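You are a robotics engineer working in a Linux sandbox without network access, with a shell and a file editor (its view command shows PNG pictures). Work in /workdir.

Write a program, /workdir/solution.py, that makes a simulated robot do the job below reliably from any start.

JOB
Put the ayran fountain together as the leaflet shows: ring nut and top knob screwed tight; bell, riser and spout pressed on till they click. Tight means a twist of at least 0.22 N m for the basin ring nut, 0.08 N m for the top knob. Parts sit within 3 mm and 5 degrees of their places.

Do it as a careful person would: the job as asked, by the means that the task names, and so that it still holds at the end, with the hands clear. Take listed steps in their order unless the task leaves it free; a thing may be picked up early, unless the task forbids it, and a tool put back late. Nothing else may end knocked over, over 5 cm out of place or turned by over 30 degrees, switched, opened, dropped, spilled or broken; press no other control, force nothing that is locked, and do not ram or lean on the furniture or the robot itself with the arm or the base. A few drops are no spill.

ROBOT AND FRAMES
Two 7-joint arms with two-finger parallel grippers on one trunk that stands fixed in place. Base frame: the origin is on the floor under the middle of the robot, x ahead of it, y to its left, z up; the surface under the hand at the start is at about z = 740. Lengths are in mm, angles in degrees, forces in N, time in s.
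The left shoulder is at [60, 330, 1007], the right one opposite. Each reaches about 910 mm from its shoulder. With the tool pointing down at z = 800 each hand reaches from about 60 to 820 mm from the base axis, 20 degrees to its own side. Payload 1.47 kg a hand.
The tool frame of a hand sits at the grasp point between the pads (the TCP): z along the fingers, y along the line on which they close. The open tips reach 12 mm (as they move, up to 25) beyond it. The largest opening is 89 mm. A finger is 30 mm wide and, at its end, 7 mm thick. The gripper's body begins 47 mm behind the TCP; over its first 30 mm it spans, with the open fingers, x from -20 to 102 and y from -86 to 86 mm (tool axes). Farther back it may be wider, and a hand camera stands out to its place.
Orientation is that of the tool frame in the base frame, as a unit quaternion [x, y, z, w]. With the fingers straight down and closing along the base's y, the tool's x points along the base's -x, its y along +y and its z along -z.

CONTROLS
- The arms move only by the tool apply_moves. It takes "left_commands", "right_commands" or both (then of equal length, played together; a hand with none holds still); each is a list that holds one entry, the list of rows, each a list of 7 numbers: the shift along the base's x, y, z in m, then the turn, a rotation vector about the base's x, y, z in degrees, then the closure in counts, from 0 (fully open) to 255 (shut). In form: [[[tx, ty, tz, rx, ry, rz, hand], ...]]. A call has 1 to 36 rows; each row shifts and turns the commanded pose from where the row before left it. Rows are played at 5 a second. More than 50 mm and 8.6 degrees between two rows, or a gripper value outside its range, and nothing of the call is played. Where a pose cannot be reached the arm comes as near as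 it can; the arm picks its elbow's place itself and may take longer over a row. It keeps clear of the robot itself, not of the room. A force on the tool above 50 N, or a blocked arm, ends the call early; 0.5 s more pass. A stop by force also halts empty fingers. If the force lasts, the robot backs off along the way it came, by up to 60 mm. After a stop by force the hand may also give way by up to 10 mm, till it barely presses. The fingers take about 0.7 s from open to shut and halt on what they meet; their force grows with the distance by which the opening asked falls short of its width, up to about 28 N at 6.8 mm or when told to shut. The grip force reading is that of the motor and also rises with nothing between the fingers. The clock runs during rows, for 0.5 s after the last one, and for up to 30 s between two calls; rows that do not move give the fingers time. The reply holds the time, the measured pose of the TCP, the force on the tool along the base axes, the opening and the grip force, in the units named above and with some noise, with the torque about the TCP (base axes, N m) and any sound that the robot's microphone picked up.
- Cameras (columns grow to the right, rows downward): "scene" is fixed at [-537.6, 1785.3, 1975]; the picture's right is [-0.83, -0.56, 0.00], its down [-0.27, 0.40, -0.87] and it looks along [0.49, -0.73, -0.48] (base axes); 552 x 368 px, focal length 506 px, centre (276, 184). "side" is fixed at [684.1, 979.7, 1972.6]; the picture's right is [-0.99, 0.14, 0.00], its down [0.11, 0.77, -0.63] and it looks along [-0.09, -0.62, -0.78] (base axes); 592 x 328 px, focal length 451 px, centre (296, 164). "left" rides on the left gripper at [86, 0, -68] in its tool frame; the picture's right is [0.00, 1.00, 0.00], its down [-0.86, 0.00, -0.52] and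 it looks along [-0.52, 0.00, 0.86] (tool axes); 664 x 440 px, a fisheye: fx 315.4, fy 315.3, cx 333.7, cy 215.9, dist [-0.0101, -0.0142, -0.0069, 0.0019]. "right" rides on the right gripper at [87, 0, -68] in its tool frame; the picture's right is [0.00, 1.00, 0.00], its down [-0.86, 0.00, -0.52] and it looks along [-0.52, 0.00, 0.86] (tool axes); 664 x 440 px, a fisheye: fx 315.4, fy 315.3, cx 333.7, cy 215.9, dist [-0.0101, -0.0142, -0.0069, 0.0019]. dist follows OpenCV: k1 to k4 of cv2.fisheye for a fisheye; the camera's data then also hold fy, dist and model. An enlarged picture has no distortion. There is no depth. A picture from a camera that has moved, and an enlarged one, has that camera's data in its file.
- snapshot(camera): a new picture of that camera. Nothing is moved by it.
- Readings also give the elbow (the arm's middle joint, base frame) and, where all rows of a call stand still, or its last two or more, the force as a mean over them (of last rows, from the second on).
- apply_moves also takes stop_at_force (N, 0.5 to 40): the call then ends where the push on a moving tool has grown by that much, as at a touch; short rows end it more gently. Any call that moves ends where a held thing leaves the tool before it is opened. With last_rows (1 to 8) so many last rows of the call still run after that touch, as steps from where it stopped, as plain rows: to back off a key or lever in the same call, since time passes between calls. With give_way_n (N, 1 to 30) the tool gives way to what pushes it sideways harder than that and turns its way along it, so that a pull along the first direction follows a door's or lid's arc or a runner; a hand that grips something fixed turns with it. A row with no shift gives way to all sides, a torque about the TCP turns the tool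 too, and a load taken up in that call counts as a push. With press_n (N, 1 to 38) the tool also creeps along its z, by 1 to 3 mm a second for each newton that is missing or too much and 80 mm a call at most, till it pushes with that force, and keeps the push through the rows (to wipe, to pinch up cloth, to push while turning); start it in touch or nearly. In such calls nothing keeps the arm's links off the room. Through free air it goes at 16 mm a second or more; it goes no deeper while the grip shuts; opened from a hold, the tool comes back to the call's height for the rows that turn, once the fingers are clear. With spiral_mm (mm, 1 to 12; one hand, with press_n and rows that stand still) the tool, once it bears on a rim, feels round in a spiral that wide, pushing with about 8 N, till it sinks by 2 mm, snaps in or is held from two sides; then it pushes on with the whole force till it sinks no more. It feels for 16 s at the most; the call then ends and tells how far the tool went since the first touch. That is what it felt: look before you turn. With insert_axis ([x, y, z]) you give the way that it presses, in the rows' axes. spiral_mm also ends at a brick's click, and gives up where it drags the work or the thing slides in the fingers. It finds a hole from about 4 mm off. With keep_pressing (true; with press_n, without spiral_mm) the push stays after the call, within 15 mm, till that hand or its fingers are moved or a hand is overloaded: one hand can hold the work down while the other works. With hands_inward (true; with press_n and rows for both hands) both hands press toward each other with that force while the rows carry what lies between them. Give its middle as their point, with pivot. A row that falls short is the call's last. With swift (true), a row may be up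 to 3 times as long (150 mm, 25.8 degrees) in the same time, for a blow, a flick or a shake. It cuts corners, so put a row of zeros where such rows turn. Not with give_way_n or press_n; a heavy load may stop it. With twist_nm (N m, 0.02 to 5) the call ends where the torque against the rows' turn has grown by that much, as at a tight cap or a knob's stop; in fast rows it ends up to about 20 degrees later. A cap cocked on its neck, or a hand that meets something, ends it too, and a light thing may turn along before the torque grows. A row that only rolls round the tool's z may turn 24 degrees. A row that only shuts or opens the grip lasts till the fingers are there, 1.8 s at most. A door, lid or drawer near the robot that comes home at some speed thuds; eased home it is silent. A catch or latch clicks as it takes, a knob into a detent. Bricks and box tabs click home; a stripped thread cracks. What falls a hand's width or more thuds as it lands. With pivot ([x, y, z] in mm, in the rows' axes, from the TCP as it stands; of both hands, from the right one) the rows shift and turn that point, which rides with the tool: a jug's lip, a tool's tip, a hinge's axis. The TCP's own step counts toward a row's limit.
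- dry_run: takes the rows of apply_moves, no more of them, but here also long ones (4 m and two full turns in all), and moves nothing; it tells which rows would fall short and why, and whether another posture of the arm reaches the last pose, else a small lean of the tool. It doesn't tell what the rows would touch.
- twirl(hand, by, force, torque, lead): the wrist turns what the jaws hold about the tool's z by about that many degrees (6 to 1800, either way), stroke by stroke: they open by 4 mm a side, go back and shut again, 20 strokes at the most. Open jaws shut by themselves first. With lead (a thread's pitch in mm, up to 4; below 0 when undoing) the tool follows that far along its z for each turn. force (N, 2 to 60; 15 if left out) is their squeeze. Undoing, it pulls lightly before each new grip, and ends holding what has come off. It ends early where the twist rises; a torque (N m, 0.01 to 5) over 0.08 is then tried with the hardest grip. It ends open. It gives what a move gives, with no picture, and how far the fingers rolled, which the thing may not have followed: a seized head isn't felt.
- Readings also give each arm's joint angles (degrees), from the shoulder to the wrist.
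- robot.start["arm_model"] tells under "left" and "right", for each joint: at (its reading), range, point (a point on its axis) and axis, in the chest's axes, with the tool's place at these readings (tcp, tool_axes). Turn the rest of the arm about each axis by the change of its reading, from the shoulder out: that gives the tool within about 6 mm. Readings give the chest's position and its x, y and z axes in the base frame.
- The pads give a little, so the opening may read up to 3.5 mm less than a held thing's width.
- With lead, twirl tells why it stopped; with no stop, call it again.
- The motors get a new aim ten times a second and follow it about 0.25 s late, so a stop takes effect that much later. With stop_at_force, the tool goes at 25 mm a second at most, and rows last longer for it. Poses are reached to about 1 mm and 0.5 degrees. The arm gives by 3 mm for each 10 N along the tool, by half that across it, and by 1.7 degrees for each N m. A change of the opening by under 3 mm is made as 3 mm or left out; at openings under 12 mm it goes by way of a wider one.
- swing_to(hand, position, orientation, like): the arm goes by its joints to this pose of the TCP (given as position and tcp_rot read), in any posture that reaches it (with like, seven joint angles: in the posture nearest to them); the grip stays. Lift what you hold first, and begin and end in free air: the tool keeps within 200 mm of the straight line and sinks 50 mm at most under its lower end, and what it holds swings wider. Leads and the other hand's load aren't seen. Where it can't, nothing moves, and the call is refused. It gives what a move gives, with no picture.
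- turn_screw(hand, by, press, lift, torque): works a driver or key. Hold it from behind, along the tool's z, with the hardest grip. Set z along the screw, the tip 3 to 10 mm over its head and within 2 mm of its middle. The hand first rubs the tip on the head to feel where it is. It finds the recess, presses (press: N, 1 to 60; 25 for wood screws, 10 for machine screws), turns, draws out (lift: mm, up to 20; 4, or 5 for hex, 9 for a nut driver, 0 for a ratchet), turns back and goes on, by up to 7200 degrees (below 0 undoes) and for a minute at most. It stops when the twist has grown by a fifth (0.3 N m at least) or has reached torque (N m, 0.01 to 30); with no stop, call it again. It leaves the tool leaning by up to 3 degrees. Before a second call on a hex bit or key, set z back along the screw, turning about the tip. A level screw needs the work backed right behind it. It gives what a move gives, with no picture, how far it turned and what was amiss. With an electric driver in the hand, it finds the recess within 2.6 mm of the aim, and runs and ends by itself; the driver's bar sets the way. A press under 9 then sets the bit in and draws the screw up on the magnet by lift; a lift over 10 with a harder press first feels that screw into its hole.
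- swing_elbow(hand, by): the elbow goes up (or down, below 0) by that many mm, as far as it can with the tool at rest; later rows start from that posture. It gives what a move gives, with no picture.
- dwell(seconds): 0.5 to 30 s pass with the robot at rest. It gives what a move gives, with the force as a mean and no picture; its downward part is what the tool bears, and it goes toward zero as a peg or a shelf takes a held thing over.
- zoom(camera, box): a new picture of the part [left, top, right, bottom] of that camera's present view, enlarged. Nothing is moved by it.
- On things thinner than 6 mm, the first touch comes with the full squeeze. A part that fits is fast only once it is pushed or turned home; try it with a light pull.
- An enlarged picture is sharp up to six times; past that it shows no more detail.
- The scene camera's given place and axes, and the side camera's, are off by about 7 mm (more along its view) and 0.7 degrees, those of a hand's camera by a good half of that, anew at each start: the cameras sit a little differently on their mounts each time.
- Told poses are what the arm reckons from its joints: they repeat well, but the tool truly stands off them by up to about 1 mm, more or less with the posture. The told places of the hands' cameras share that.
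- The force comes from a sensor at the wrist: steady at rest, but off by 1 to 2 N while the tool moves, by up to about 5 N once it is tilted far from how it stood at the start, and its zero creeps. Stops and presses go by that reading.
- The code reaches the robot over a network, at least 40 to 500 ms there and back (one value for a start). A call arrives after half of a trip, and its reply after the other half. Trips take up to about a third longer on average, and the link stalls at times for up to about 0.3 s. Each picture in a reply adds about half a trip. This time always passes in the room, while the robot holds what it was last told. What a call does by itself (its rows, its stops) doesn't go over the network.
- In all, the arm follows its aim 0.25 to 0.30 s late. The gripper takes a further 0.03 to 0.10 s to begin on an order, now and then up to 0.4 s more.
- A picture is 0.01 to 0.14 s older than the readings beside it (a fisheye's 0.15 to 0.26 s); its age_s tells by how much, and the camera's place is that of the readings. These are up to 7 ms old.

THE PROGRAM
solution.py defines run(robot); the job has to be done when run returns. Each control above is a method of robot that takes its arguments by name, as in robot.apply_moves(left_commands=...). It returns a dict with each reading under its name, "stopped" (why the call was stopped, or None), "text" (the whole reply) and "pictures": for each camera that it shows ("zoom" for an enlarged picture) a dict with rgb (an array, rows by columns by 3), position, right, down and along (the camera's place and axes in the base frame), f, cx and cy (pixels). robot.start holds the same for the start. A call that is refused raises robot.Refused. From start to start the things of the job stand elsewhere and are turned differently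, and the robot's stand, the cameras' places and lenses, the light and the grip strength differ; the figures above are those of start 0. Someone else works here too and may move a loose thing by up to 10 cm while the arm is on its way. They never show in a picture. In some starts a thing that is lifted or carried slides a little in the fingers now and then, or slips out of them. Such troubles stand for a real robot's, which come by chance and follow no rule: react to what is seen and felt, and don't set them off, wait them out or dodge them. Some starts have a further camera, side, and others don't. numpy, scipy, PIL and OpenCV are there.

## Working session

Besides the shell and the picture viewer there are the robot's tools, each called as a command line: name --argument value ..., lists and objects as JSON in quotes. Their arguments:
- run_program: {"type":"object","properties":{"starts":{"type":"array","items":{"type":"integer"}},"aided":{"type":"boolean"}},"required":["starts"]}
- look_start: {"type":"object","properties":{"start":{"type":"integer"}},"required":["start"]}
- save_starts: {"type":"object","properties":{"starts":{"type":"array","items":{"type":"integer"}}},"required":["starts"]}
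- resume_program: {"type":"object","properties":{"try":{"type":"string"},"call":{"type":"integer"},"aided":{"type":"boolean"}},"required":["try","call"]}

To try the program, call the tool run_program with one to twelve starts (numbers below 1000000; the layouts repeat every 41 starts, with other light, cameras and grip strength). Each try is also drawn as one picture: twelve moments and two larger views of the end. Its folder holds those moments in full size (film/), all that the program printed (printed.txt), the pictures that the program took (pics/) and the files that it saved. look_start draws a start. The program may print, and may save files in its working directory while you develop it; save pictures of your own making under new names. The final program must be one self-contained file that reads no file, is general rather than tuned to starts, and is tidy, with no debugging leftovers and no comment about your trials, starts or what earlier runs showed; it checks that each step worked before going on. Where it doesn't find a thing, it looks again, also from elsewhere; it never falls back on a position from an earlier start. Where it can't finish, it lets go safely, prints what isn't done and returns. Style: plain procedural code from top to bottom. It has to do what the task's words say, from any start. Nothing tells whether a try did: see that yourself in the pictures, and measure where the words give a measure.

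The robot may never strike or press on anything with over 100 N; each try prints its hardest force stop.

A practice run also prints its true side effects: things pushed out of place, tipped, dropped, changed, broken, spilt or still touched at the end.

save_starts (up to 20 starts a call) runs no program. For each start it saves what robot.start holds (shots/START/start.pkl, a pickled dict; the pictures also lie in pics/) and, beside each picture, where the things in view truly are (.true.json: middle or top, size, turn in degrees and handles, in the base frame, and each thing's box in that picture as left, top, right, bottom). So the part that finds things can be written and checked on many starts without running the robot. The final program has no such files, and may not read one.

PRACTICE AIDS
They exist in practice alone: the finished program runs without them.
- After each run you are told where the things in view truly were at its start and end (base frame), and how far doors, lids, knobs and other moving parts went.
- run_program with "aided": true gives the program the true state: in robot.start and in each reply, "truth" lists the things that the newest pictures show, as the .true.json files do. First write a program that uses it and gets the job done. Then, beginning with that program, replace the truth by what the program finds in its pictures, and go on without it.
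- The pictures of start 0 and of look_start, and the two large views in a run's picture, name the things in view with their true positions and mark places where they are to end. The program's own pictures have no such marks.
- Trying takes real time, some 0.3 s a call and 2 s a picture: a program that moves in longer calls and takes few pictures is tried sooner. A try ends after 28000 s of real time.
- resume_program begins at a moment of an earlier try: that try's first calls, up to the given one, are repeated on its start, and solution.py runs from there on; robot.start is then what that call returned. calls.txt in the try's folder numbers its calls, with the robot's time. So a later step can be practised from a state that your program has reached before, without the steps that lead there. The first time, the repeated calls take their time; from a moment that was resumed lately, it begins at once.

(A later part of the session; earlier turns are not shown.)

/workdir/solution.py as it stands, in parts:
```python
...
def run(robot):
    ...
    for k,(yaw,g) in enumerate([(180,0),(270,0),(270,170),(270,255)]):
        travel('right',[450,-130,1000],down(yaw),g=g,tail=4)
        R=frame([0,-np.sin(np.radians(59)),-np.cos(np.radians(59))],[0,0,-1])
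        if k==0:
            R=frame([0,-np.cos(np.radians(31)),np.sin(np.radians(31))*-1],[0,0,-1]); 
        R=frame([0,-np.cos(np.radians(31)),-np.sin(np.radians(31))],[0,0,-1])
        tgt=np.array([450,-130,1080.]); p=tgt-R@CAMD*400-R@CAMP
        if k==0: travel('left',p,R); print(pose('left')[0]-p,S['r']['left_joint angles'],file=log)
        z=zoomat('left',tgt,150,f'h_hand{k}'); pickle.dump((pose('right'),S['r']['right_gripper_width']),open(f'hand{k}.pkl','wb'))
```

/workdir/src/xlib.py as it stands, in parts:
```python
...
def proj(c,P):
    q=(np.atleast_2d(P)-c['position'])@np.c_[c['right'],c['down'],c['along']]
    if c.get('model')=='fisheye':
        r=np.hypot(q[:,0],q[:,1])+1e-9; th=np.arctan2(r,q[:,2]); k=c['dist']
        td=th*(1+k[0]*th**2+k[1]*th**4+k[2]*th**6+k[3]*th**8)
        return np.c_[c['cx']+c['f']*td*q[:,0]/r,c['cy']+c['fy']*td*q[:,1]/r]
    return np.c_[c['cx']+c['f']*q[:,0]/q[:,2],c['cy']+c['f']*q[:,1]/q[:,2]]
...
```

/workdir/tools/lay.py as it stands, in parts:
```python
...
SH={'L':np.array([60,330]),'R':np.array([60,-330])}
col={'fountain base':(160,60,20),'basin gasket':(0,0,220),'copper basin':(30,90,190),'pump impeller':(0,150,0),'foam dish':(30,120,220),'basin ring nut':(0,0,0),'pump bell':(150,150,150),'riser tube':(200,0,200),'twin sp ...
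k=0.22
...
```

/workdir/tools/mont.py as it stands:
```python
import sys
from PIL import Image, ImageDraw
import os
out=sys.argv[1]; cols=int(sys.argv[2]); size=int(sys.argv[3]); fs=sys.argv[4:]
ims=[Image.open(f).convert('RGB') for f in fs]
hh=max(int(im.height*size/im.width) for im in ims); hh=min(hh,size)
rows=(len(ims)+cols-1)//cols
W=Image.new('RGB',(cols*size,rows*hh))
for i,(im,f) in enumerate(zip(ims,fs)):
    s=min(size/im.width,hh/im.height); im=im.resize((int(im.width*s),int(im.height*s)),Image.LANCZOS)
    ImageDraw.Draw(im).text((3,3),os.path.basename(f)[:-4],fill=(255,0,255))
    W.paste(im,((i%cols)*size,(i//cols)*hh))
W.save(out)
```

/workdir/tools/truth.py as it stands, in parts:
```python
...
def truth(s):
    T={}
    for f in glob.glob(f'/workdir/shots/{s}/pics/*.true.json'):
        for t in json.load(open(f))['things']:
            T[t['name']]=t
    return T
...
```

View /tmp/m1.png

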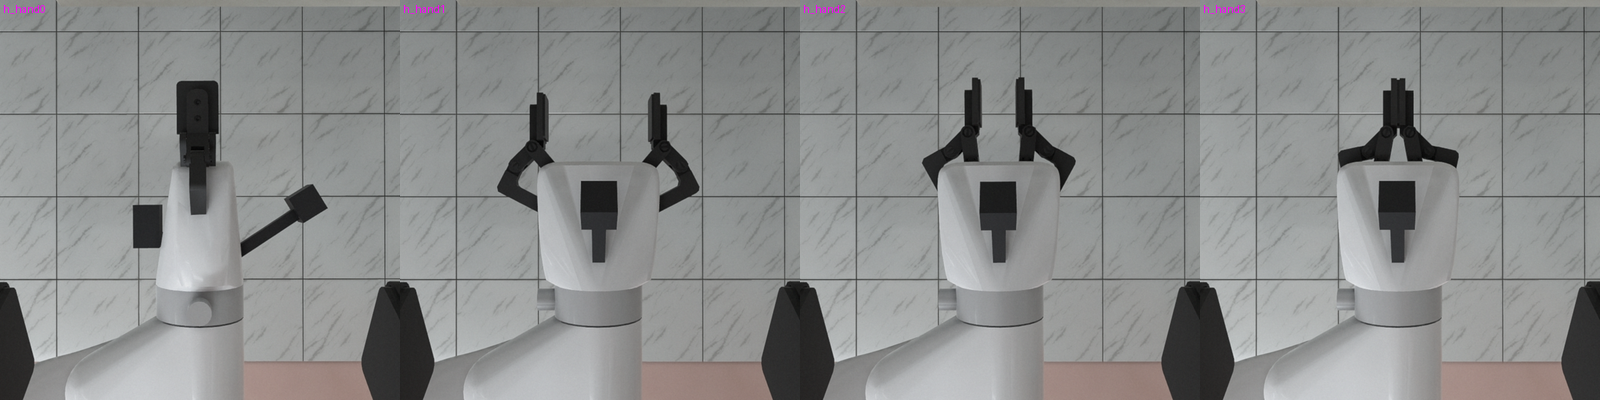

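```bash
cd /workdir; cat > tools/handgrid.py <<'E'
import sys,pickle,cv2,numpy as np
sys.path.insert(0,'/workdir/src'); from xlib import proj
d='/workdir/runs/008_start17/'
out=[]
for k in (0,1,2):
    im=cv2.imread(d+f'h_hand{k}.png'); c=pickle.load(open(d+f'h_hand{k}.pkl','rb')); (p,R),w=pickle.load(open(d+f'hand{k}.pkl','rb'))
    s=2.2; a,zz=np.meshgrid(np.arange(-115,115,1/s),np.arange(40,-220,-1/s))
    ax=R[:,0] if k==0 else R[:,1]
    P=p+a[...,None]*ax+zz[...,None]*R[:,2]
    uv=proj(c,P.reshape(-1,3)).reshape(*a.shape,2).astype(np.float32)
    o=cv2.remap(im,uv[...,0],uv[...,1],cv2.INTER_CUBIC); o=(255*(o/255.)**0.6).astype(np.uint8)
    for x in range(-100,101,20):
        u=int((x+115)*s); cv2.line(o,(u,0),(u,o.shape[0]),(0,200,0) if x else (0,0,255),1); cv2.putText(o,str(x),(u+1,10),0,.33,(255,0,0))
    for z in range(20,-220,-20):
        v=int((40-z)*s); cv2.line(o,(0,v),(o.shape[1],v),(0,200,0) if z else (0,0,255),1); cv2.putText(o,str(z),(1,v-2),0,.33,(255,0,0))
    out.append(o); print(w)
cv2.imwrite('/tmp/m1.png',np.hstack(out))
E
python3 tools/handgrid.py
```

```text
88.8
88.8
29.5
```

View /tmp/m1.png

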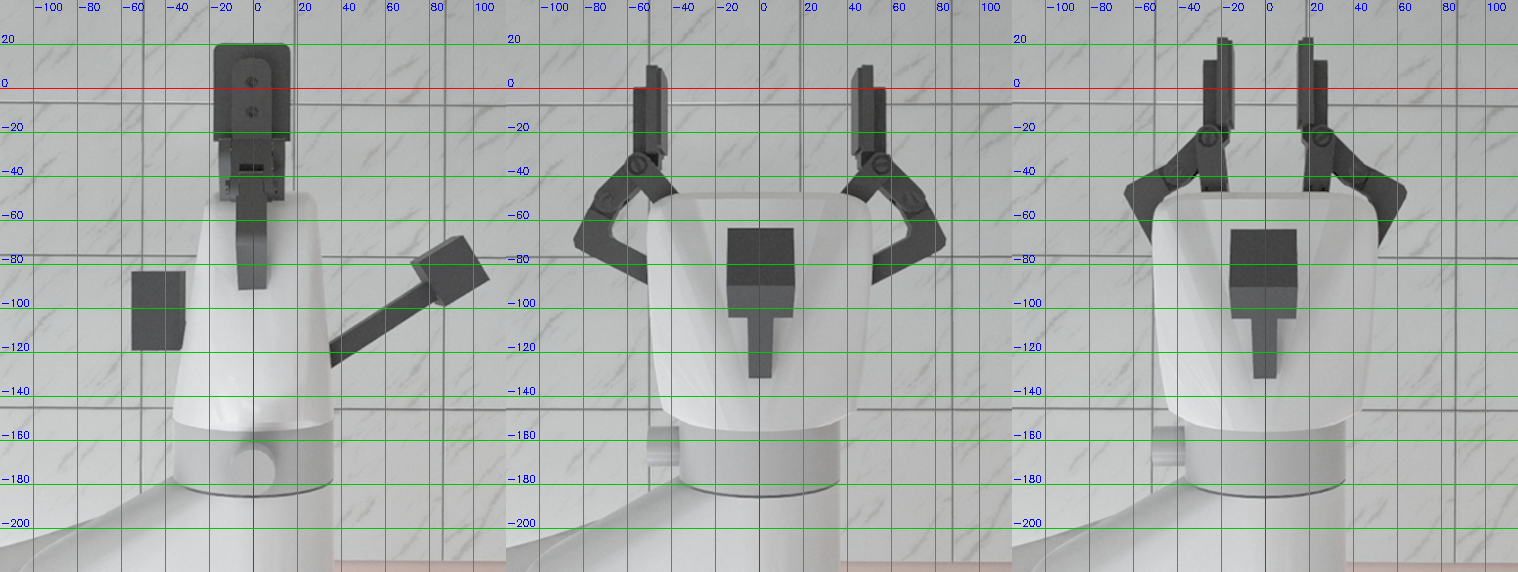

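```bash
cd /workdir; cat > tools/geo.py <<'E'
"""Offline bundle: camera mounts, part places and part dimensions from the close-ups."""
import sys,pickle,glob,cv2,numpy as np,json
from scipy.spatial.transform import Rotation as Rot
from scipy.optimize import least_squares
from scipy.ndimage import map_coordinates
sys.path.insert(0,'/workdir/tools'); from truth import truth
def load(f):
    c=pickle.load(open(f,'rb')); im=cv2.imread(f[:-4]+'.png')[...,::-1]
    M=np.c_[c['right'],c['down'],c['along']]; M=Rot.from_matrix(M).as_matrix()
    return dict(eye0=np.array(c['position']),M0=M,f=c['f'],c=np.array([c['cx'],c['cy']]),rgb=im,img=cv2.GaussianBlur(im.astype(np.float32),(0,0),1.2),name=f.split('/')[-1][:-4],tool=c['pose'])
def cam(v,m):
    return v['eye0']+v['M0']@m[:3], v['M0']@Rot.from_rotvec(m[3:]/200).as_matrix()
def project(v,m,P):
    e,M=cam(v,m); q=(P-e)@M
    return v['c']-0.5+v['f']*q[:,:2]/q[:,2:]
def raster(prof):
    pr=np.array(prof); g=np.zeros((int(pr[:,1].max()*8)+3,int(pr[:,0].max()*8)+3),np.uint8)
    cv2.fillPoly(g,[np.round(pr*8).astype(np.int32)],1)
    return cv2.erode(np.pad(g,((1,0),(0,0))),np.ones((3,3),np.uint8))[1:]
def hidden(prof,P,eye):
    g=raster(prof); d=eye-P; d/=np.linalg.norm(d,axis=1)[:,None]
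    size=np.hypot(g.shape[0],2*g.shape[1])/8
    Q=P[:,None]+d[:,None]*np.arange(.4,size,.4)[None,:,None]
    i=np.round(Q[...,2]*8).astype(int); j=np.round(np.hypot(Q[...,0],Q[...,1])*8).astype(int)
    ok=(i>=0)&(i<g.shape[0])&(j<g.shape[1])
    return (g[np.clip(i,0,g.shape[0]-1),np.minimum(j,g.shape[1]-1)]&ok).any(1)
def outline(model,eye,n=60):
    prof,rods=model; P=[];T=[];ok=[]
    a=np.linspace(0,2*np.pi,n,endpoint=False); t=np.linspace(.15,.85,8)[:,None]
    rho=np.hypot(*eye[:2]); az=np.arctan2(eye[1],eye[0])
    for k,(r,z) in enumerate(prof):
        r1,z1=prof[(k+1)%len(prof)]; r0,z0=prof[k-1]
        turn=abs((np.arctan2(z1-z,r1-r)-np.arctan2(z-z0,r-r0)+np.pi)%(2*np.pi)-np.pi)
        if r>0:
            P.append(np.c_[r*np.cos(a),r*np.sin(a),z+0*a]); T.append(np.c_[-np.sin(a),np.cos(a),0*a]); ok.append(np.full(n,turn>.3))
        if r>0 and r1>0:
            c=(r+(r1-r)/(z1-z+1e-9)*(eye[2]-z))/rho
            for s in(-1,1):
                b=az+s*np.arccos(np.clip(c,-1,1)); A=np.array([r*np.cos(b),r*np.sin(b),z]); B=np.array([r1*np.cos(b),r1*np.sin(b),z1])
                P.append(A+t*(B-A)); T.append(np.tile((B-A)/np.linalg.norm(B-A),(8,1))); ok.append(np.full(8,abs(c)<1 and z1-z>1.9))
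    for A,B,r in rods:
        A=np.array(A,float);B=np.array(B,float); d=(B-A)/np.linalg.norm(B-A); o=np.cross(d,eye-A); o/=np.linalg.norm(o)
        for s in((-1,1) if r else (0,)):
            P.append(A+t*(B-A)+s*r*o); T.append(np.tile(d,(8,1))); ok.append(np.ones(8,bool))
    return np.vstack(P),np.vstack(T),np.concatenate(ok)
def probe(v,uv,nrm,reach):
    s=np.arange(-reach-1,reach+1.01,.5); X=(uv[:,None]+nrm[:,None]*s[None,:,None]).astype(np.float32)
    S=cv2.remap(v['img'],X[...,0],X[...,1],cv2.INTER_LINEAR,borderMode=cv2.BORDER_REPLICATE)
    g=np.linalg.norm(S[:,4:]-S[:,:-4],axis=2)/2; s=s[2:-2]
    w=g*np.exp(-.5*(s/(.6*reach))**2); w[:,1:-1]*=(g[:,1:-1]>=g[:,2:])&(g[:,1:-1]>=g[:,:-2]); w[:,[0,-1]]=0
    k=np.clip(w.argmax(1),1,len(s)-2); i=np.arange(len(k)); a,b,c=g[i,k-1],g[i,k],g[i,k+1]
    off=s[k]+.5*np.clip(.5*(a-c)/np.minimum(a-2*b+c,-1e-6),-.5,.5)
    return off,np.where(w.max(1)>0,b,0)
def ring(sym,pts,n):
    out=[]
    for k in range(n):
        R=Rot.from_euler('z',360*k/n,degrees=True)
        out+=[(R.apply(a),R.apply(b),r) for a,b,r in pts]
    return out
def placeof(name,x,d):
    tilt=d.get('tilt',0)
    if not tilt: return np.array([x[0],x[1],740+x[3]]),Rot.from_euler('z',x[2],degrees=True).as_matrix()
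    R=Rot.from_euler('ZY',[x[2],tilt],degrees=True).as_matrix()
    return np.array([x[0],x[1],740+x[3]+d['zc']])-R[:,2]*d['mid'],R
def draw(v,m,model,place,out=None):
    p,R=place; e,M=cam(v,m); el=(e-p)@R; P,T,ok=outline(model,el,90); ok&=~hidden(model[0],P,el)
    im=v['rgb'][...,::-1].copy()
    for u in project(v,m,p+P[ok]@R.T): cv2.circle(im,(int(u[0]*8),int(u[1]*8)),9,(0,255,0),-1,cv2.LINE_AA,3)
    return im
def coarse(v,m,model,place,rng=70):
    p,R=place; e,M=cam(v,m); el=(e-p)@R; P,T,ok=outline(model,el); ok&=~hidden(model[0],P,el)
    P=p+P[ok]@R.T; T=T[ok]@R.T; uv=project(v,m,P); t=project(v,m,P+.1*T)-uv; an=2*np.arctan2(t[:,0],-t[:,1])
    I=cv2.GaussianBlur(v['img'],(0,0),1.5); gx=cv2.Sobel(I,cv2.CV_32F,1,0)/8; gy=cv2.Sobel(I,cv2.CV_32F,0,1)/8
    c=(gx*gx-gy*gy).sum(2); s=(2*gx*gy).sum(2); nn=np.hypot(c,s)+4; c=np.pad(c/nn,rng+200); s=np.pad(s/nn,rng+200)
    sc=np.zeros((2*rng+1,)*2)
    for (u,w),a in zip(np.round(uv).astype(int)+200,an):
        if 0<=u<1064 and 0<=w<1064: sc+=np.cos(a)*c[w:w+2*rng+1,u:u+2*rng+1]+np.sin(a)*s[w:w+2*rng+1,u:u+2*rng+1]
    j,i=np.unravel_index(sc.argmax(),sc.shape); return np.array([i-rng,j-rng]),sc.max()/len(uv)
E
cat > tools/geo1.py <<'E'
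from geo import *
D='/workdir/runs/008_start17/'; T=truth(17)
gas=([(14,0),(26,0),(26,9),(15,9),(14,8)],[]); nut=([(14,0),(20.9,0),(20.9,15.3),(20.2,16),(15,16),(14,15)],[])
bell=([(22,0),(26.5,0),(26.5,46),(13,46),(13,61),(10,61),(8.5,59.5),(8.5,44),(5,44),(5,42),(22,42)],[])
dish=([(9,0),(32,0),(55.5,22),(53,22),(31,2),(12,2),(12,32),(10,32),(9,31)],[])
def run(items):
    V=[]
    for pre,name,model in items:
        for f in sorted(glob.glob(D+f'h_{pre}?.pkl')):
            v=load(f); pl=(np.array(T[name]['centre'][:2]+[740.]),np.eye(3))
            sh,sc=coarse(v,np.zeros(6),model,pl); mid=pl[0]+[0,0,model[0][2][1]]
            V.append((v,name,mid,project(v,np.zeros(6),mid[None])[0]+sh)); print(v['name'],sh,round(sc,2),end='; ')
    res=lambda m:np.concatenate([(project(v,m,mid[None])[0]-uv)*190/v['f'] for v,n,mid,uv in V]+[m*.05])
    r=least_squares(res,np.zeros(6),loss='soft_l1'); print('\n',r.x.round(2),np.abs(r.fun).max()); return r.x
mL=run([('gasket','basin gasket',gas),('nut','basin ring nut',nut)])
mR=run([('bell','pump bell',bell),('dish','foam dish',dish)])
pickle.dump((mL,mR),open('/tmp/m.pkl','wb'))
def rect(f,m,org,ax,ay,xr,yr,s,grid):
    v=load(D+f+'.pkl')
    if ax is None:
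        d=org-v['eye0']; ax=np.array([-d[1],d[0],0])/np.hypot(*d[:2])
    a,b=np.meshgrid(np.arange(xr[0],xr[1],1/s),np.arange(yr[1],yr[0],-1/s))
    uv=project(v,m,(org+a[...,None]*ax+b[...,None]*ay).reshape(-1,3)).reshape(*a.shape,2).astype(np.float32)
    o=cv2.remap(v['rgb'][...,::-1].copy(),uv[...,0],uv[...,1],cv2.INTER_CUBIC)
    for x in range(int(np.ceil(xr[0]/grid))*grid,xr[1],grid):
        u=int((x-xr[0])*s); o[:,u]=o[:,u]//2+np.array([0,127,0],np.uint8); cv2.putText(o,str(x),(u+1,10),0,.33,(255,0,255))
    for y in range(int(np.ceil((yr[0]+.1)/grid))*grid,yr[1],grid):
        w=int((yr[1]-y)*s); o[w]=o[w]//2+np.array([0,127,0],np.uint8); cv2.putText(o,str(y),(1,w-2),0,.33,(255,0,255))
    return o
c=lambda n,z=740.:np.array(T[n]['centre'][:2]+[z]); Z=np.array([0,0,1.])
def lying(n):
    y=np.radians(T[n]['yaw']); return np.array([np.cos(y),np.sin(y),0]),np.array([-np.sin(y),np.cos(y),0])
W=np.zeros((1000,1650,3),np.uint8)
def put(o,x,y): W[y:y+o.shape[0],x:x+o.shape[1]]=o
put(rect('h_base2',mL,c('fountain base'),None,Z,(-95,95),(-20,105),3.6,10),0,0)
put(rect('h_basin0',mL,c('copper basin'),None,Z,(-115,115),(-25,100),3.4,10),700,0)
put(rect('h_bell5',mR,c('pump bell'),None,Z,(-32,32),(-5,70),5.5,10),0,460)
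put(rect('h_dish0',mR,c('foam dish'),None,Z,(-60,60),(-8,40),4.5,10),360,450)
put(rect('h_spout5',mR,c('twin spout',754.),*lying('twin spout'),(-50,50),(-25,25),6,10),360,680)
put(rect('h_knob5',mL,c('top knob',751.),*lying('top knob'),(-18,18),(-18,18),10,5),980,450)
put(rect('h_post0',mL,c('fountain base'),None,Z,(-20,20),(42,102),7.5,5),1345,450)
cv2.imwrite('/tmp/m1.png',W)
E
cd tools; python3 geo1.py
```

```text
h_gasket0 [ 7 17] 0.49; h_gasket1 [12 -2] 0.63; h_gasket2 [ -5 -16] 0.57; h_gasket3 [-27  -6] 0.57; h_gasket4 [-28   9] 0.55; h_gasket5 [ -7 -15] 0.64; h_nut0 [-21  -9] 0.43; h_nut1 [-13 -15] 0.4; h_nut2 [11 -8] 0.4; h_nut3 [10 27] 0.29; 
 [ -3.28  -0.13 -14.09  -0.45   3.86  -5.73] 3.010236420723553
h_bell0 [23  1] 0.5; h_bell1 [20 -9] 0.6; h_bell2 [24 -6] 0.46; h_bell3 [36  1] 0.72; h_bell4 [31  4] 0.48; h_bell5 [ 31 -11] 0.61; h_dish0 [15 -7] 0.7; h_dish1 [14 -4] 0.58; h_dish2 [20 -1] 0.5; h_dish3 [20  4] 0.61; 
 [-5.29 -4.76 -9.42 -4.97  1.3  -8.89] 1.1865662087264717
```

View /tmp/m1.png

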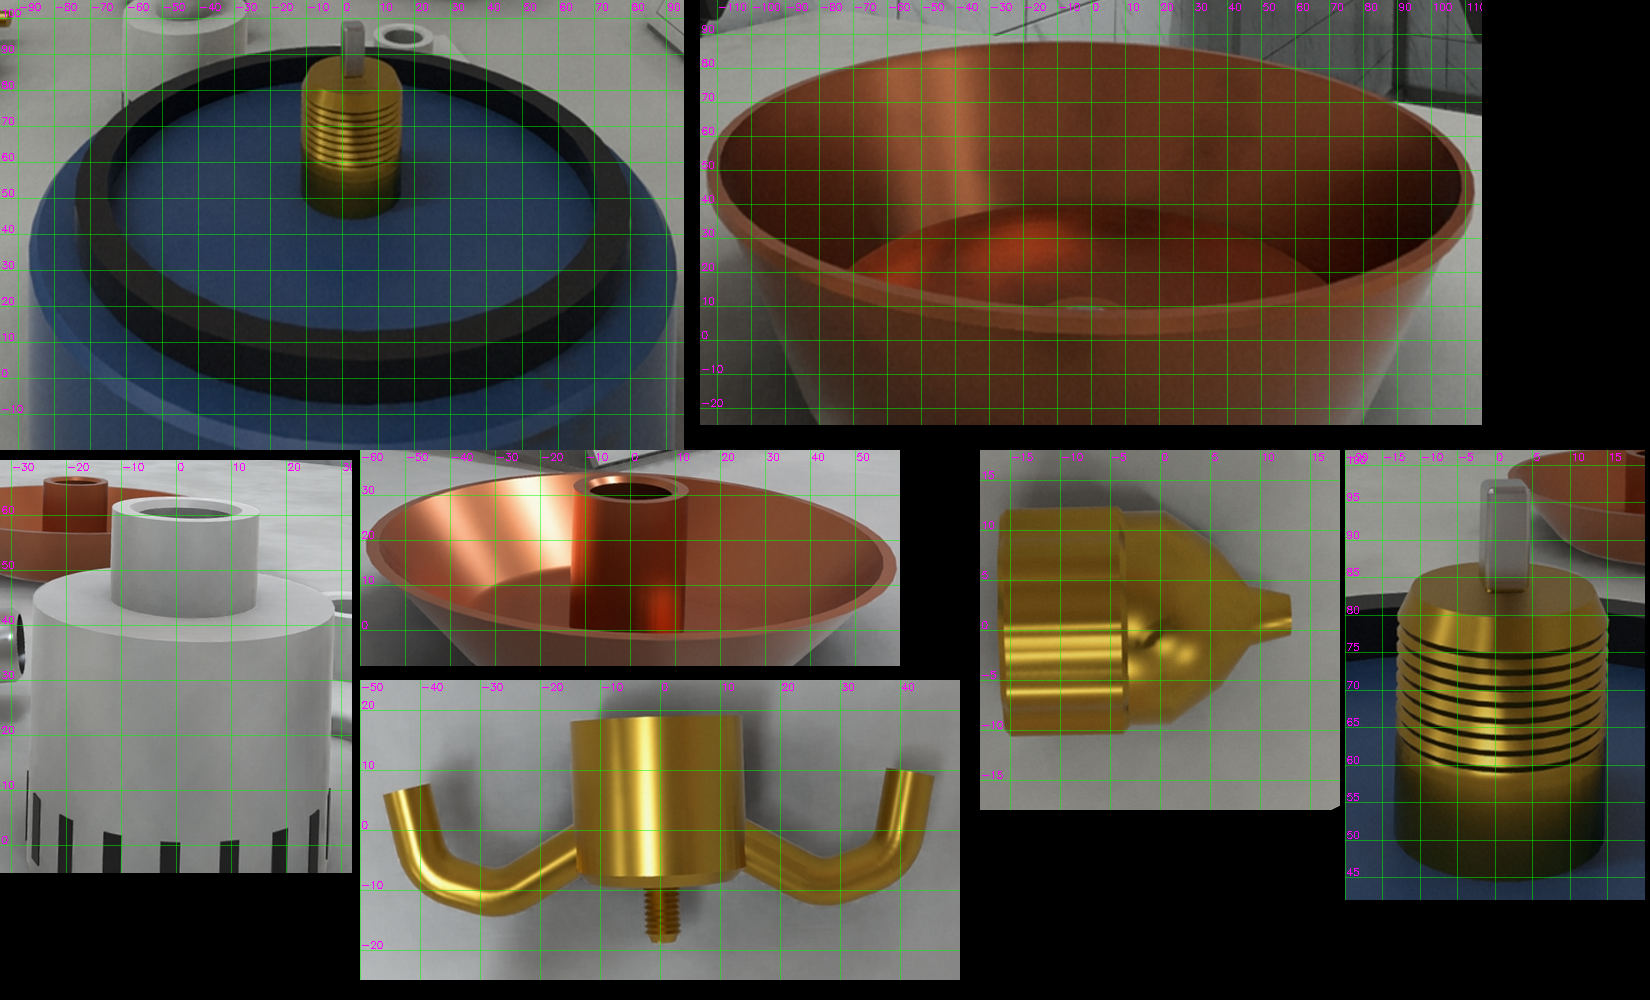

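```bash
cd /workdir/tools; cat > geo2.py <<'E'
from geo import *
from scipy.sparse import lil_matrix
D='/workdir/runs/008_start17/'; T=truth(17)
def sq(h,z): return ring(0,[((h,-h,z),(h,h,z),0)],4)
M={
'gasket':('basin gasket','L',dict(R=26,H=8.6,ri=14,rc=15,zc_=7.6),lambda d:([(d['ri'],0),(d['R'],0),(d['R'],d['H']),(d['rc'],d['H']),(d['ri'],d['zc_'])],[])),
'nut':('basin ring nut','L',dict(R=20.9,H=16,ri=14,rc=15,zc_=15),lambda d:([(d['ri'],0),(d['R'],0),(d['R'],d['H']-.4),(d['rc'],d['H']),(d['ri'],d['zc_'])],[])),
'imp':('pump impeller','L',dict(R=8,H=18,rc=7.2,zc_=17,L=19,t=1.25,hb=10,h=3.3),lambda d:([(0,0),(d['R'],0),(d['R'],d['zc_']),(d['rc'],d['H']),(0,d['H'])],sq(d['h'],d['H']+.2)+ring(0,[((d['R'],d['t'],d['hb']),(d['L'],d['t'],d['hb']),0),((d['R'],-d['t'],d['hb']),(d['L'],-d['t'],d['hb']),0),((d['L'],-d['t'],d['hb']),(d['L'],d['t'],d['hb']),0)],4))),
'base':('fountain base','L',dict(R=85,z1=48,r2=83,H=50,ro=74,ri=66,zr=58,rp=13.5,zp=79.5,rt=11.5,zt=84,h=2.7),lambda d:([(0,0),(d['R'],0),(d['R'],d['z1']),(d['r2'],d['H']),(d['ro'],d['H']),(d['ro'],d['zr']),(d['ri'],d['zr']),(d['ri'],d['H']),(d['rp'],d['H']),(d['rp'],d['zp']),(d['rt'],d['zt']),(0,d['zt'])],sq(d['h'],96))),
'basin':('copper basin','L',dict(R=104.5,H=60,ri=101.5,rf=72,zf=3,rb=75,rh=14.5,H2=60),lambda d:([(d['rh'],0),(d['rb'],0),(d['R'],d['H']),(d['ri'],d['H2']),(d['rf'],d['zf']),(d['rh'],d['zf'])],[])),
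'knob':('top knob','L',dict(R=11.2,z1=12,r2=10.6,z2=16,r3=7.2,z3=21,r4=2.8,z4=24.5,r5=1.8,H=28),lambda d:([(0,0),(d['R'],0),(d['R'],d['z1']),(d['r2'],d['z1']),(d['r2'],d['z2']),(d['r3'],d['z3']),(d['r4'],d['z4']),(d['r5'],d['H']),(0,d['H'])],[])),
'bell':('pump bell','R',dict(R=26.5,z1=44,rn=13,H=61,rc=10,ri=8.4,zc_=59.5),lambda d:([(22,0),(d['R'],0),(d['R'],d['z1']),(d['rn'],d['z1']),(d['rn'],d['H']),(d['rc'],d['H']),(d['ri'],d['zc_']),(d['ri'],44),(0,44),(0,42),(22,42)],[])),
'dish':('foam dish','R',dict(R=55.5,zr=18,ri=53,rf=30,zf=2.5,rb=32,rs=12,H=32,rc=10,rh=8.7,zr2=18),lambda d:([(d['rh'],0),(d['rb'],0),(d['R'],d['zr']),(d['ri'],d['zr2']),(d['rf'],d['zf']),(d['rs'],d['zf']),(d['rs'],d['H']),(d['rc'],d['H']),(d['rh'],d['H']-1)],[])),
'spout':('twin spout','R',dict(R=14,z1=27,rs=2.8,H=36,rc=10,rh=8.4,x0=14,a0=21,x1=28,a1=27.7,x2=38,a2=23.5,x3=42,a3=10.3,ra=3.7),lambda d:([(d['rc'],0),(d['R'],0),(d['R'],d['z1']),(d['rs'],d['z1']),(d['rs'],d['H']),(0,d['H']),(0,16),(d['rh'],16),(d['rh'],1.5)],ring(0,[((0,d[f'x{i}'],d[f'a{i}']),(0,d[f'x{i+1}'],d[f'a{i+1}']),d['ra']) for i in range(3)],2))),
'riser':('riser tube','R',dict(R=8,H=92,rc=14.5,z1=34,z2=38,ri=6.5),lambda d:([(d['ri'],0),(d['R'],0),(d['R'],d['z1']),(d['rc'],d['z1']),(d['rc'],d['z2']),(d['R'],d['z2']),(d['R'],d['H']),(d['ri'],d['H'])],[])),
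'stand':('tube stand','R',dict(R=13.5,H=22,rc=9.7,ri=8.5,zp=5,h=35),lambda d:([(0,0),(d['R'],0),(d['R'],d['H']),(d['rc'],d['H']),(d['ri'],d['H']-1),(d['ri'],5),(0,5)],sq(d['h'],d['zp']))),
}
LY={'knob':(90,11.3,14,0),'spout':(90,14,18,-90),'riser':(96,13,46,None)}
X={}; prior={}
def add(k,v,s): X[k]=float(v); prior[k]=(float(v),s)
for h in 'LR':
    for i in range(6): add((h,i),0,4 if i<3 else 1.5)
views=[]
for p,(name,h,dims,fn) in M.items():
    t=T[name]
    for k,v in dims.items(): add((p,k),v,.3 if k in('R','H') else 2)
    yaw=t['yaw']+(LY[p][3] or 0 if p in LY else 0)
    add((p,'x'),t['centre'][0],.6); add((p,'y'),t['centre'][1],.6); add((p,'yaw'),yaw,3); add((p,'dz'),0,.4); add((p,'tilt'),LY[p][0] if p in LY else 0,1 if p in LY else .01)
    for f in sorted(glob.glob(D+f'h_{p}?.pkl'))+(sorted(glob.glob(D+'h_post?.pkl')) if p=='base' else []):
        v=load(f); v['p']=p; v['h']=h; views.append(v)
        for i in range(3): add((v['name'],i),0,.35)
def state(X,v):
    p=v['p']; d={k:X[p,k] for k in M[p][2]}
    if p in LY:
        R=Rot.from_euler('ZY',[X[p,'yaw'],X[p,'tilt']],degrees=True).as_matrix(); o=np.array([X[p,'x'],X[p,'y'],740+X[p,'dz']+LY[p][1]])-R[:,2]*LY[p][2]
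    else: R=Rot.from_euler('z',X[p,'yaw'],degrees=True).as_matrix(); o=np.array([X[p,'x'],X[p,'y'],740+X[p,'dz']])
    return np.array([X[v['h'],i] for i in range(6)]),M[p][3](d),(o+[X[v['name'],i] for i in range(3)],R)
def pts(X,v):
    m,model,(o,R)=state(X,v); e,_=cam(v,m); el=(e-o)@R; P,Tn,ok=outline(model,el)
    return project(v,m,o+P@R.T),project(v,m,o+(P+.1*Tn)@R.T),ok,P,el,model
# heading of the riser and the first image offsets
v=[v for v in views if v['p']=='riser'][1]
X['riser','yaw']=max(range(0,360,4),key=lambda y:coarse(v,*state({**X,('riser','yaw'):y},v),50)[1]); prior['riser','yaw']=(X['riser','yaw'],4)
for v in views: v['sh']=coarse(v,*state(X,v),55)[0]
keys=list(X); idx={k:i for i,k in enumerate(keys)}
for it,reach in enumerate([10,8,6,6,5,4,4,3,3,3]):
    H=np.diag([1/prior[k][1]**2 for k in keys]); b=np.array([(prior[k][0]-X[k])/prior[k][1]**2 for k in keys]); st=[]
    for v in views:
        uv,u2,ok,P,el,model=pts(X,v); ok=ok&~hidden(model[0],P,el)&(uv>10).all(1)&(uv<654).all(1)
        t=u2-uv; n=np.c_[-t[:,1],t[:,0]]/np.linalg.norm(t,axis=1)[:,None]; n=n[ok]
        sh=v['sh'] if it==0 else np.zeros(2)
        off,g=probe(v,uv[ok]+sh,n,reach); w=g/(g+4)/(1+(off/(.35*reach))**2)**2*(.3 if it<2 else 1)*.15; off=off+n@sh
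        ks=[k for k in keys if k[0] in(v['h'],v['p'],v['name'])]
        J=np.array([((pts({**X,k:X[k]+.01},v)[0]-uv)[ok]*n).sum(1)/.01 for k in ks]).T; ii=[idx[k] for k in ks]
        H[np.ix_(ii,ii)]+=J.T@(J*w[:,None]); b[ii]+=J.T@(w*off); st.append(np.median(np.abs(off)))
    dx=np.linalg.solve(H,b)
    for k in keys: X[k]+=dx[idx[k]]
    print(it,np.round(np.median(st),2),np.round(max(st),2),end=' | ')
print()
for h in 'LR': print(h,[round(X[h,i],2) for i in range(6)])
for p in M: print(p,{k:round(X[p,k],1) for k in list(M[p][2])+['x','y','yaw','dz','tilt']},'viewoff',np.round(np.std([[X[v['name'],i] for i in range(3)] for v in views if v['p']==p],0),2))
for v in views: cv2.imwrite(f"/tmp/o_{v['name']}.png",draw(v,*state(X,v)))
pickle.dump(X,open('/tmp/X.pkl','wb'))
E
time python3 geo2.py; python3 mont.py /tmp/m1.png 4 420 /tmp/o_h_{gasket3,nut1,imp2,base1,post0,basin1,knob2,bell2,dish1,spout2,riser1,riser2}.png
```

```text
0 13.4 41.36 | 1 1.14 2.97 | 2 0.87 2.68 | 3 0.77 2.88 | 4 0.69 2.4 | 5 0.65 2.15 | 6 0.62 2.2 | 7 0.58 2.17 | 8 0.58 2.24 | 9 0.56 2.25 | 
L [np.float64(-0.13), np.float64(-0.18), np.float64(-1.76), np.float64(0.26), np.float64(1.11), np.float64(-0.45)]
R [np.float64(-1.87), np.float64(-0.41), np.float64(-1.51), np.float64(-0.36), np.float64(-1.63), np.float64(-1.38)]
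gasket {'R': np.float64(26.1), 'H': np.float64(8.4), 'ri': np.float64(13.8), 'rc': np.float64(15.0), 'zc_': np.float64(7.2), 'x': np.float64(371.8), 'y': np.float64(208.9), 'yaw': np.float64(40.0), 'dz': np.float64(0.4), 'tilt': np.float64(0.0)} viewoff [0.1  0.2  0.14]
nut {'R': np.float64(20.7), 'H': np.float64(15.9), 'ri': np.float64(14.1), 'rc': np.float64(14.9), 'zc_': np.float64(14.7), 'x': np.float64(377.7), 'y': np.float64(349.8), 'yaw': np.float64(160.0), 'dz': np.float64(0.1), 'tilt': np.float64(0.0)} viewoff [0.23 0.42 0.27]
imp {'R': np.float64(8.0), 'H': np.float64(18.0), 'rc': np.float64(7.1), 'zc_': np.float64(17.1), 'L': np.float64(19.1), 't': np.float64(1.4), 'hb': np.float64(9.2), 'h': np.float64(3.2), 'x': np.float64(673.2), 'y': np.float64(217.4), 'yaw': np.float64(65.6), 'dz': np.float64(-0.2), 'tilt': np.float64(0.0)} viewoff [0.07 0.17 0.04]
base {'R': np.float64(85.0), 'z1': np.float64(44.7), 'r2': np.float64(81.8), 'H': np.float64(50.0), 'ro': np.float64(74.9), 'ri': np.float64(65.4), 'zr': np.float64(57.2), 'rp': np.float64(13.3), 'zp': np.float64(79.0), 'rt': np.float64(11.6), 'zt': np.float64(83.2), 'h': np.float64(2.8), 'x': np.float64(587.6), 'y': np.float64(86.4), 'yaw': np.float64(3.5), 'dz': np.float64(-0.8), 'tilt': np.float64(0.0)} viewoff [0.18 0.15 0.14]
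basin {'R': np.float64(104.5), 'H': np.float64(59.9), 'ri': np.float64(101.0), 'rf': np.float64(73.7), 'zf': np.float64(2.9), 'rb': np.float64(74.8), 'rh': np.float64(14.5), 'H2': np.float64(59.8), 'x': np.float64(706.6), 'y': np.float64(462.4), 'yaw': np.float64(84.0), 'dz': np.float64(-0.1), 'tilt': np.float64(0.0)} viewoff [0.06 0.2  0.1 ]
knob {'R': np.float64(11.2), 'z1': np.float64(12.1), 'r2': np.float64(10.4), 'z2': np.float64(15.9), 'r3': np.float64(6.6), 'z3': np.float64(21.4), 'r4': np.float64(2.8), 'z4': np.float64(24.4), 'r5': np.float64(1.9), 'H': np.float64(28.1), 'x': np.float64(430.7), 'y': np.float64(120.2), 'yaw': np.float64(-144.3), 'dz': np.float64(0.5), 'tilt': np.float64(89.9)} viewoff [0.18 0.44 0.15]
bell {'R': np.float64(26.0), 'z1': np.float64(44.9), 'rn': np.float64(12.8), 'H': np.float64(60.7), 'rc': np.float64(9.8), 'ri': np.float64(8.5), 'zc_': np.float64(59.4), 'x': np.float64(553.7), 'y': np.float64(-65.7), 'yaw': np.float64(-89.0), 'dz': np.float64(-0.4), 'tilt': np.float64(0.0)} viewoff [0.16 0.19 0.24]
dish {'R': np.float64(55.6), 'zr': np.float64(17.9), 'ri': np.float64(53.1), 'rf': np.float64(30.3), 'zf': np.float64(2.5), 'rb': np.float64(33.0), 'rs': np.float64(12.3), 'H': np.float64(31.9), 'rc': np.float64(10.0), 'rh': np.float64(8.7), 'zr2': np.float64(17.5), 'x': np.float64(726.5), 'y': np.float64(-220.4), 'yaw': np.float64(-28.0), 'dz': np.float64(-0.3), 'tilt': np.float64(0.0)} viewoff [0.32 0.12 0.46]
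spout {'R': np.float64(13.7), 'z1': np.float64(25.9), 'rs': np.float64(2.2), 'H': np.float64(35.5), 'rc': np.float64(9.7), 'rh': np.float64(8.5), 'x0': np.float64(14.0), 'a0': np.float64(21.1), 'x1': np.float64(26.3), 'a1': np.float64(27.6), 'x2': np.float64(37.0), 'a2': np.float64(23.4), 'x3': np.float64(41.3), 'a3': np.float64(10.1), 'ra': np.float64(3.7), 'x': np.float64(447.4), 'y': np.float64(-119.5), 'yaw': np.float64(-153.1), 'dz': np.float64(-0.2), 'tilt': np.float64(90.8)} viewoff [0.24 0.32 0.17]
riser {'R': np.float64(8.2), 'H': np.float64(92.2), 'rc': np.float64(14.2), 'z1': np.float64(33.5), 'z2': np.float64(37.5), 'ri': np.float64(6.6), 'x': np.float64(560.3), 'y': np.float64(-165.8), 'yaw': np.float64(236.5), 'dz': np.float64(-0.2), 'tilt': np.float64(96.5)} viewoff [0.25 0.22 0.29]
stand {'R': np.float64(13.7), 'H': np.float64(21.9), 'rc': np.float64(10.0), 'ri': np.float64(9.0), 'zp': np.float64(4.3), 'h': np.float64(34.6), 'x': np.float64(655.4), 'y': np.float64(-75.0), 'yaw': np.float64(-90.1), 'dz': np.float64(-0.1), 'tilt': np.float64(0.0)} viewoff [0.03 0.2  0.01]
real	0m17.883s
user	0m17.203s
sys	0m0.851s
```

View /tmp/m1.png

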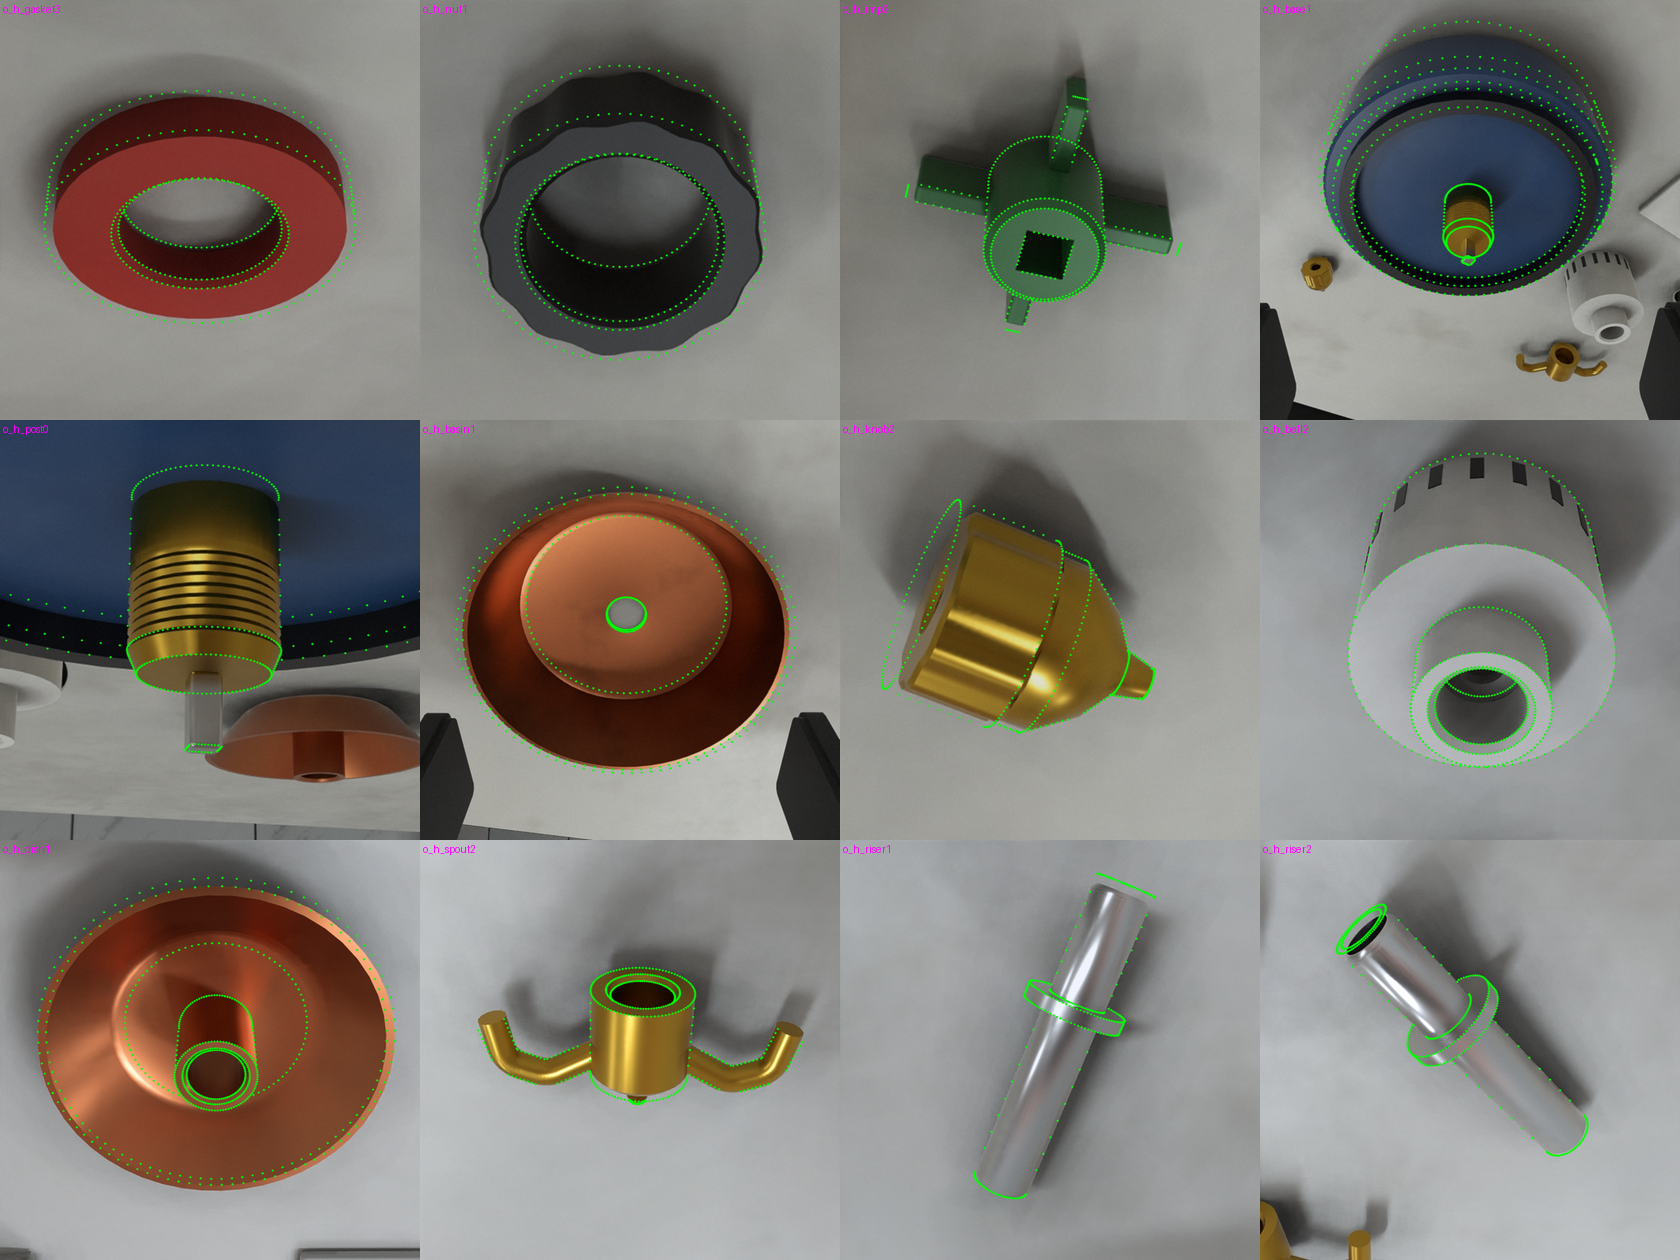

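```bash
cd /workdir/tools; python3 - <<'E'
s=open('geo2.py').read()
s=s.replace(".3 if k in('R','H') else 2","3")
s=s.replace("dict(R=26,H=8.6,ri=14,rc=15,zc_=7.6)","dict(R=25,H=8,ri=13.8,rc=14.8,zc_=7)")
s=s.replace("dict(R=20.9,H=16,ri=14,rc=15,zc_=15)","dict(R=20,H=15,ri=13.6,rc=14.8,zc_=14)")
s=s.replace("dict(R=8,H=18,rc=7.2,zc_=17,L=19,t=1.25,hb=10,h=3.3)","dict(R=7.7,H=18,rc=6.8,zc_=17,L=18,t=1.25,hb=9,h=3.2)")
s=s.replace("dict(R=85,z1=48,r2=83,H=50,ro=74,ri=66,zr=58,rp=13.5,zp=79.5,rt=11.5,zt=84,h=2.7)","dict(R=82,z1=47,r2=79,H=50,ro=72,ri=63,zr=58,rp=13.1,zp=79,rt=11.2,zt=83,h=2.7)")
s=s.replace("dict(R=104.5,H=60,ri=101.5,rf=72,zf=3,rb=75,rh=14.5,H2=60)","dict(R=101.5,H=60,ri=98.5,rf=76,zf=3,rb=79,rh=14.3,H2=60)")
s=s.replace("dict(R=11.2,z1=12,r2=10.6,z2=16,r3=7.2,z3=21,r4=2.8,z4=24.5,r5=1.8,H=28)","dict(R=10.7,z1=11.8,r2=10.2,z2=15.5,r3=6.6,z3=20.5,r4=2.8,z4=23.5,r5=1.8,H=27)")
s=s.replace("dict(R=55.5,zr=18,ri=53,rf=30,zf=2.5,rb=32,rs=12,H=32,rc=10,rh=8.7,zr2=18)","dict(R=54,zr=18,ri=51.5,rf=34,zf=2.5,rb=36,rs=12.3,H=32,rc=10,rh=8.7,zr2=18)")
s=s.replace("dict(R=8,H=92,rc=14.5,z1=34,z2=38,ri=6.5)","dict(R=8,H=90,rc=14,z1=32,z2=36,ri=6.5)").replace("(96,13,46,None)","(96.5,13,45,None)").replace("(90,11.3,14,0)","(90,11,13.5,0)")
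s=s.replace("for it,reach in enumerate([10,8,6,6,5,4,4,3,3,3]):","""def score(X,p):
    tot=0
    for v in views:
        if v['p']!=p: continue
        uv,u2,ok,P,el,model=pts(X,v); ok=v['ok']; t=(u2-uv)[ok]; n=np.c_[-t[:,1],t[:,0]]/np.linalg.norm(t,axis=1)[:,None]
        Q=(uv[ok][:,None]+n[:,None]*np.array([-1.5,1.5])[None,:,None]).astype(np.float32)
        S=cv2.remap(v['img'],Q[...,0],Q[...,1],cv2.INTER_LINEAR); g=np.linalg.norm(S[:,0]-S[:,1],axis=1); tot+=(g/(g+10)).sum()
    return tot
for it,reach in enumerate([10,10,8,8,6,6,6,5,5,4,4,3,3,3,3]):
    if it in(3,6,9):
        for p in M:
            for k in M[p][2]:
                rg=(2.5 if p in('base','basin','dish') else .9)
                X[p,k]=max(X[p,k]+np.linspace(-rg,rg,13),key=lambda q:score({**X,(p,k):q},p)-.5*abs(q-X[p,k]))""")
s=s.replace("t=u2-uv; n=np.c_[-t[:,1],t[:,0]]/np.linalg.norm(t,axis=1)[:,None]; n=n[ok]","v['ok']=ok; t=u2-uv; n=np.c_[-t[:,1],t[:,0]]/np.linalg.norm(t,axis=1)[:,None]; n=n[ok]")
s=s.replace("for h in 'LR': print(h,[round(X[h,i],2) for i in range(6)])","X={k:float(v) for k,v in X.items()}\nfor h in 'LR': print(h,[round(X[h,i],2) for i in range(6)])")
s=s.replace("{k:round(X[p,k],1) for k in list(M[p][2])+['x','y','yaw','dz','tilt']}","' '.join(f'{k}={X[p,k]:.1f}' for k in list(M[p][2])+['x','y','yaw','dz','tilt'])")
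open('geo2.py','w').write(s)
E
time python3 geo2.py; python3 mont.py /tmp/m1.png 4 400 /tmp/o_h_{gasket3,nut1,imp2,base1,post0,basin1,knob2,basin0,dish1,spout5,riser1,dish0}.png
```

```text
0 12.73 39.36 | 1 1.12 3.8 | 2 0.8 3.25 | 3 0.75 2.78 | 4 0.52 1.59 | 5 0.46 1.38 | 6 0.43 1.25 | 7 0.41 1.22 | 8 0.38 1.21 | 9 0.4 1.26 | 10 0.39 1.17 | 11 0.36 1.1 | 12 0.35 0.95 | 13 0.35 0.86 | 14 0.36 0.91 | 
L [-0.05, -0.34, -6.66, 0.32, 1.07, -0.35]
R [-1.78, -0.85, 1.3, -0.68, -1.68, -1.27]
gasket R=25.4 H=8.7 ri=14.2 rc=15.4 zc_=7.5 x=371.9 y=208.9 yaw=40.0 dz=0.1 tilt=0.0 viewoff [0.09 0.14 0.18]
nut R=20.4 H=14.8 ri=14.1 rc=15.1 zc_=13.8 x=377.6 y=349.8 yaw=160.0 dz=0.5 tilt=0.0 viewoff [0.19 0.16 0.14]
imp R=8.3 H=17.5 rc=7.3 zc_=16.5 L=18.5 t=1.4 hb=8.4 h=3.3 x=673.2 y=217.4 yaw=65.6 dz=0.1 tilt=0.0 viewoff [0.13 0.13 0.02]
base R=83.2 z1=49.2 r2=81.4 H=51.4 ro=72.5 ri=64.5 zr=60.0 rp=13.6 zp=78.9 rt=11.9 zt=82.6 h=2.8 x=587.7 y=86.3 yaw=3.4 dz=-0.4 tilt=0.0 viewoff [0.19 0.18 0.16]
basin R=102.8 H=59.7 ri=99.8 rf=78.9 zf=3.9 rb=77.8 rh=14.7 H2=59.7 x=706.8 y=462.3 yaw=84.0 dz=0.1 tilt=0.0 viewoff [0.06 0.1  0.06]
knob R=10.3 z1=11.7 r2=10.2 z2=15.7 r3=6.7 z3=20.5 r4=2.9 z4=23.5 r5=1.9 H=27.3 x=430.2 y=120.0 yaw=-144.2 dz=0.4 tilt=89.9 viewoff [0.21 0.23 0.13]
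bell R=25.7 z1=43.8 rn=12.6 H=59.4 rc=9.7 ri=8.4 zc_=58.1 x=553.6 y=-65.7 yaw=-89.0 dz=0.2 tilt=0.0 viewoff [0.17 0.17 0.19]
dish R=54.1 zr=19.9 ri=54.1 rf=32.5 zf=3.5 rb=35.7 rs=12.1 H=32.5 rc=9.8 rh=8.6 zr2=19.9 x=726.5 y=-220.2 yaw=-28.0 dz=0.1 tilt=0.0 viewoff [0.02 0.4  0.35]
spout R=13.5 z1=25.4 rs=1.8 H=34.9 rc=9.6 rh=8.5 x0=14.1 a0=20.9 x1=25.4 a1=27.1 x2=36.7 a2=23.2 x3=39.7 a3=9.8 ra=3.7 x=447.0 y=-119.5 yaw=-153.3 dz=-0.2 tilt=90.2 viewoff [0.13 0.24 0.25]
riser R=6.6 H=89.3 rc=14.0 z1=31.1 z2=35.0 ri=6.6 x=559.5 y=-167.0 yaw=236.5 dz=-0.4 tilt=96.3 viewoff [0.21 0.22 0.27]
stand R=13.6 H=20.8 rc=8.8 ri=9.0 zp=3.9 h=34.0 x=655.6 y=-75.1 yaw=-90.0 dz=0.0 tilt=0.0 viewoff [0.06 0.06 0.04]
real	0m37.972s
user	0m37.072s
sys	0m1.052s
```

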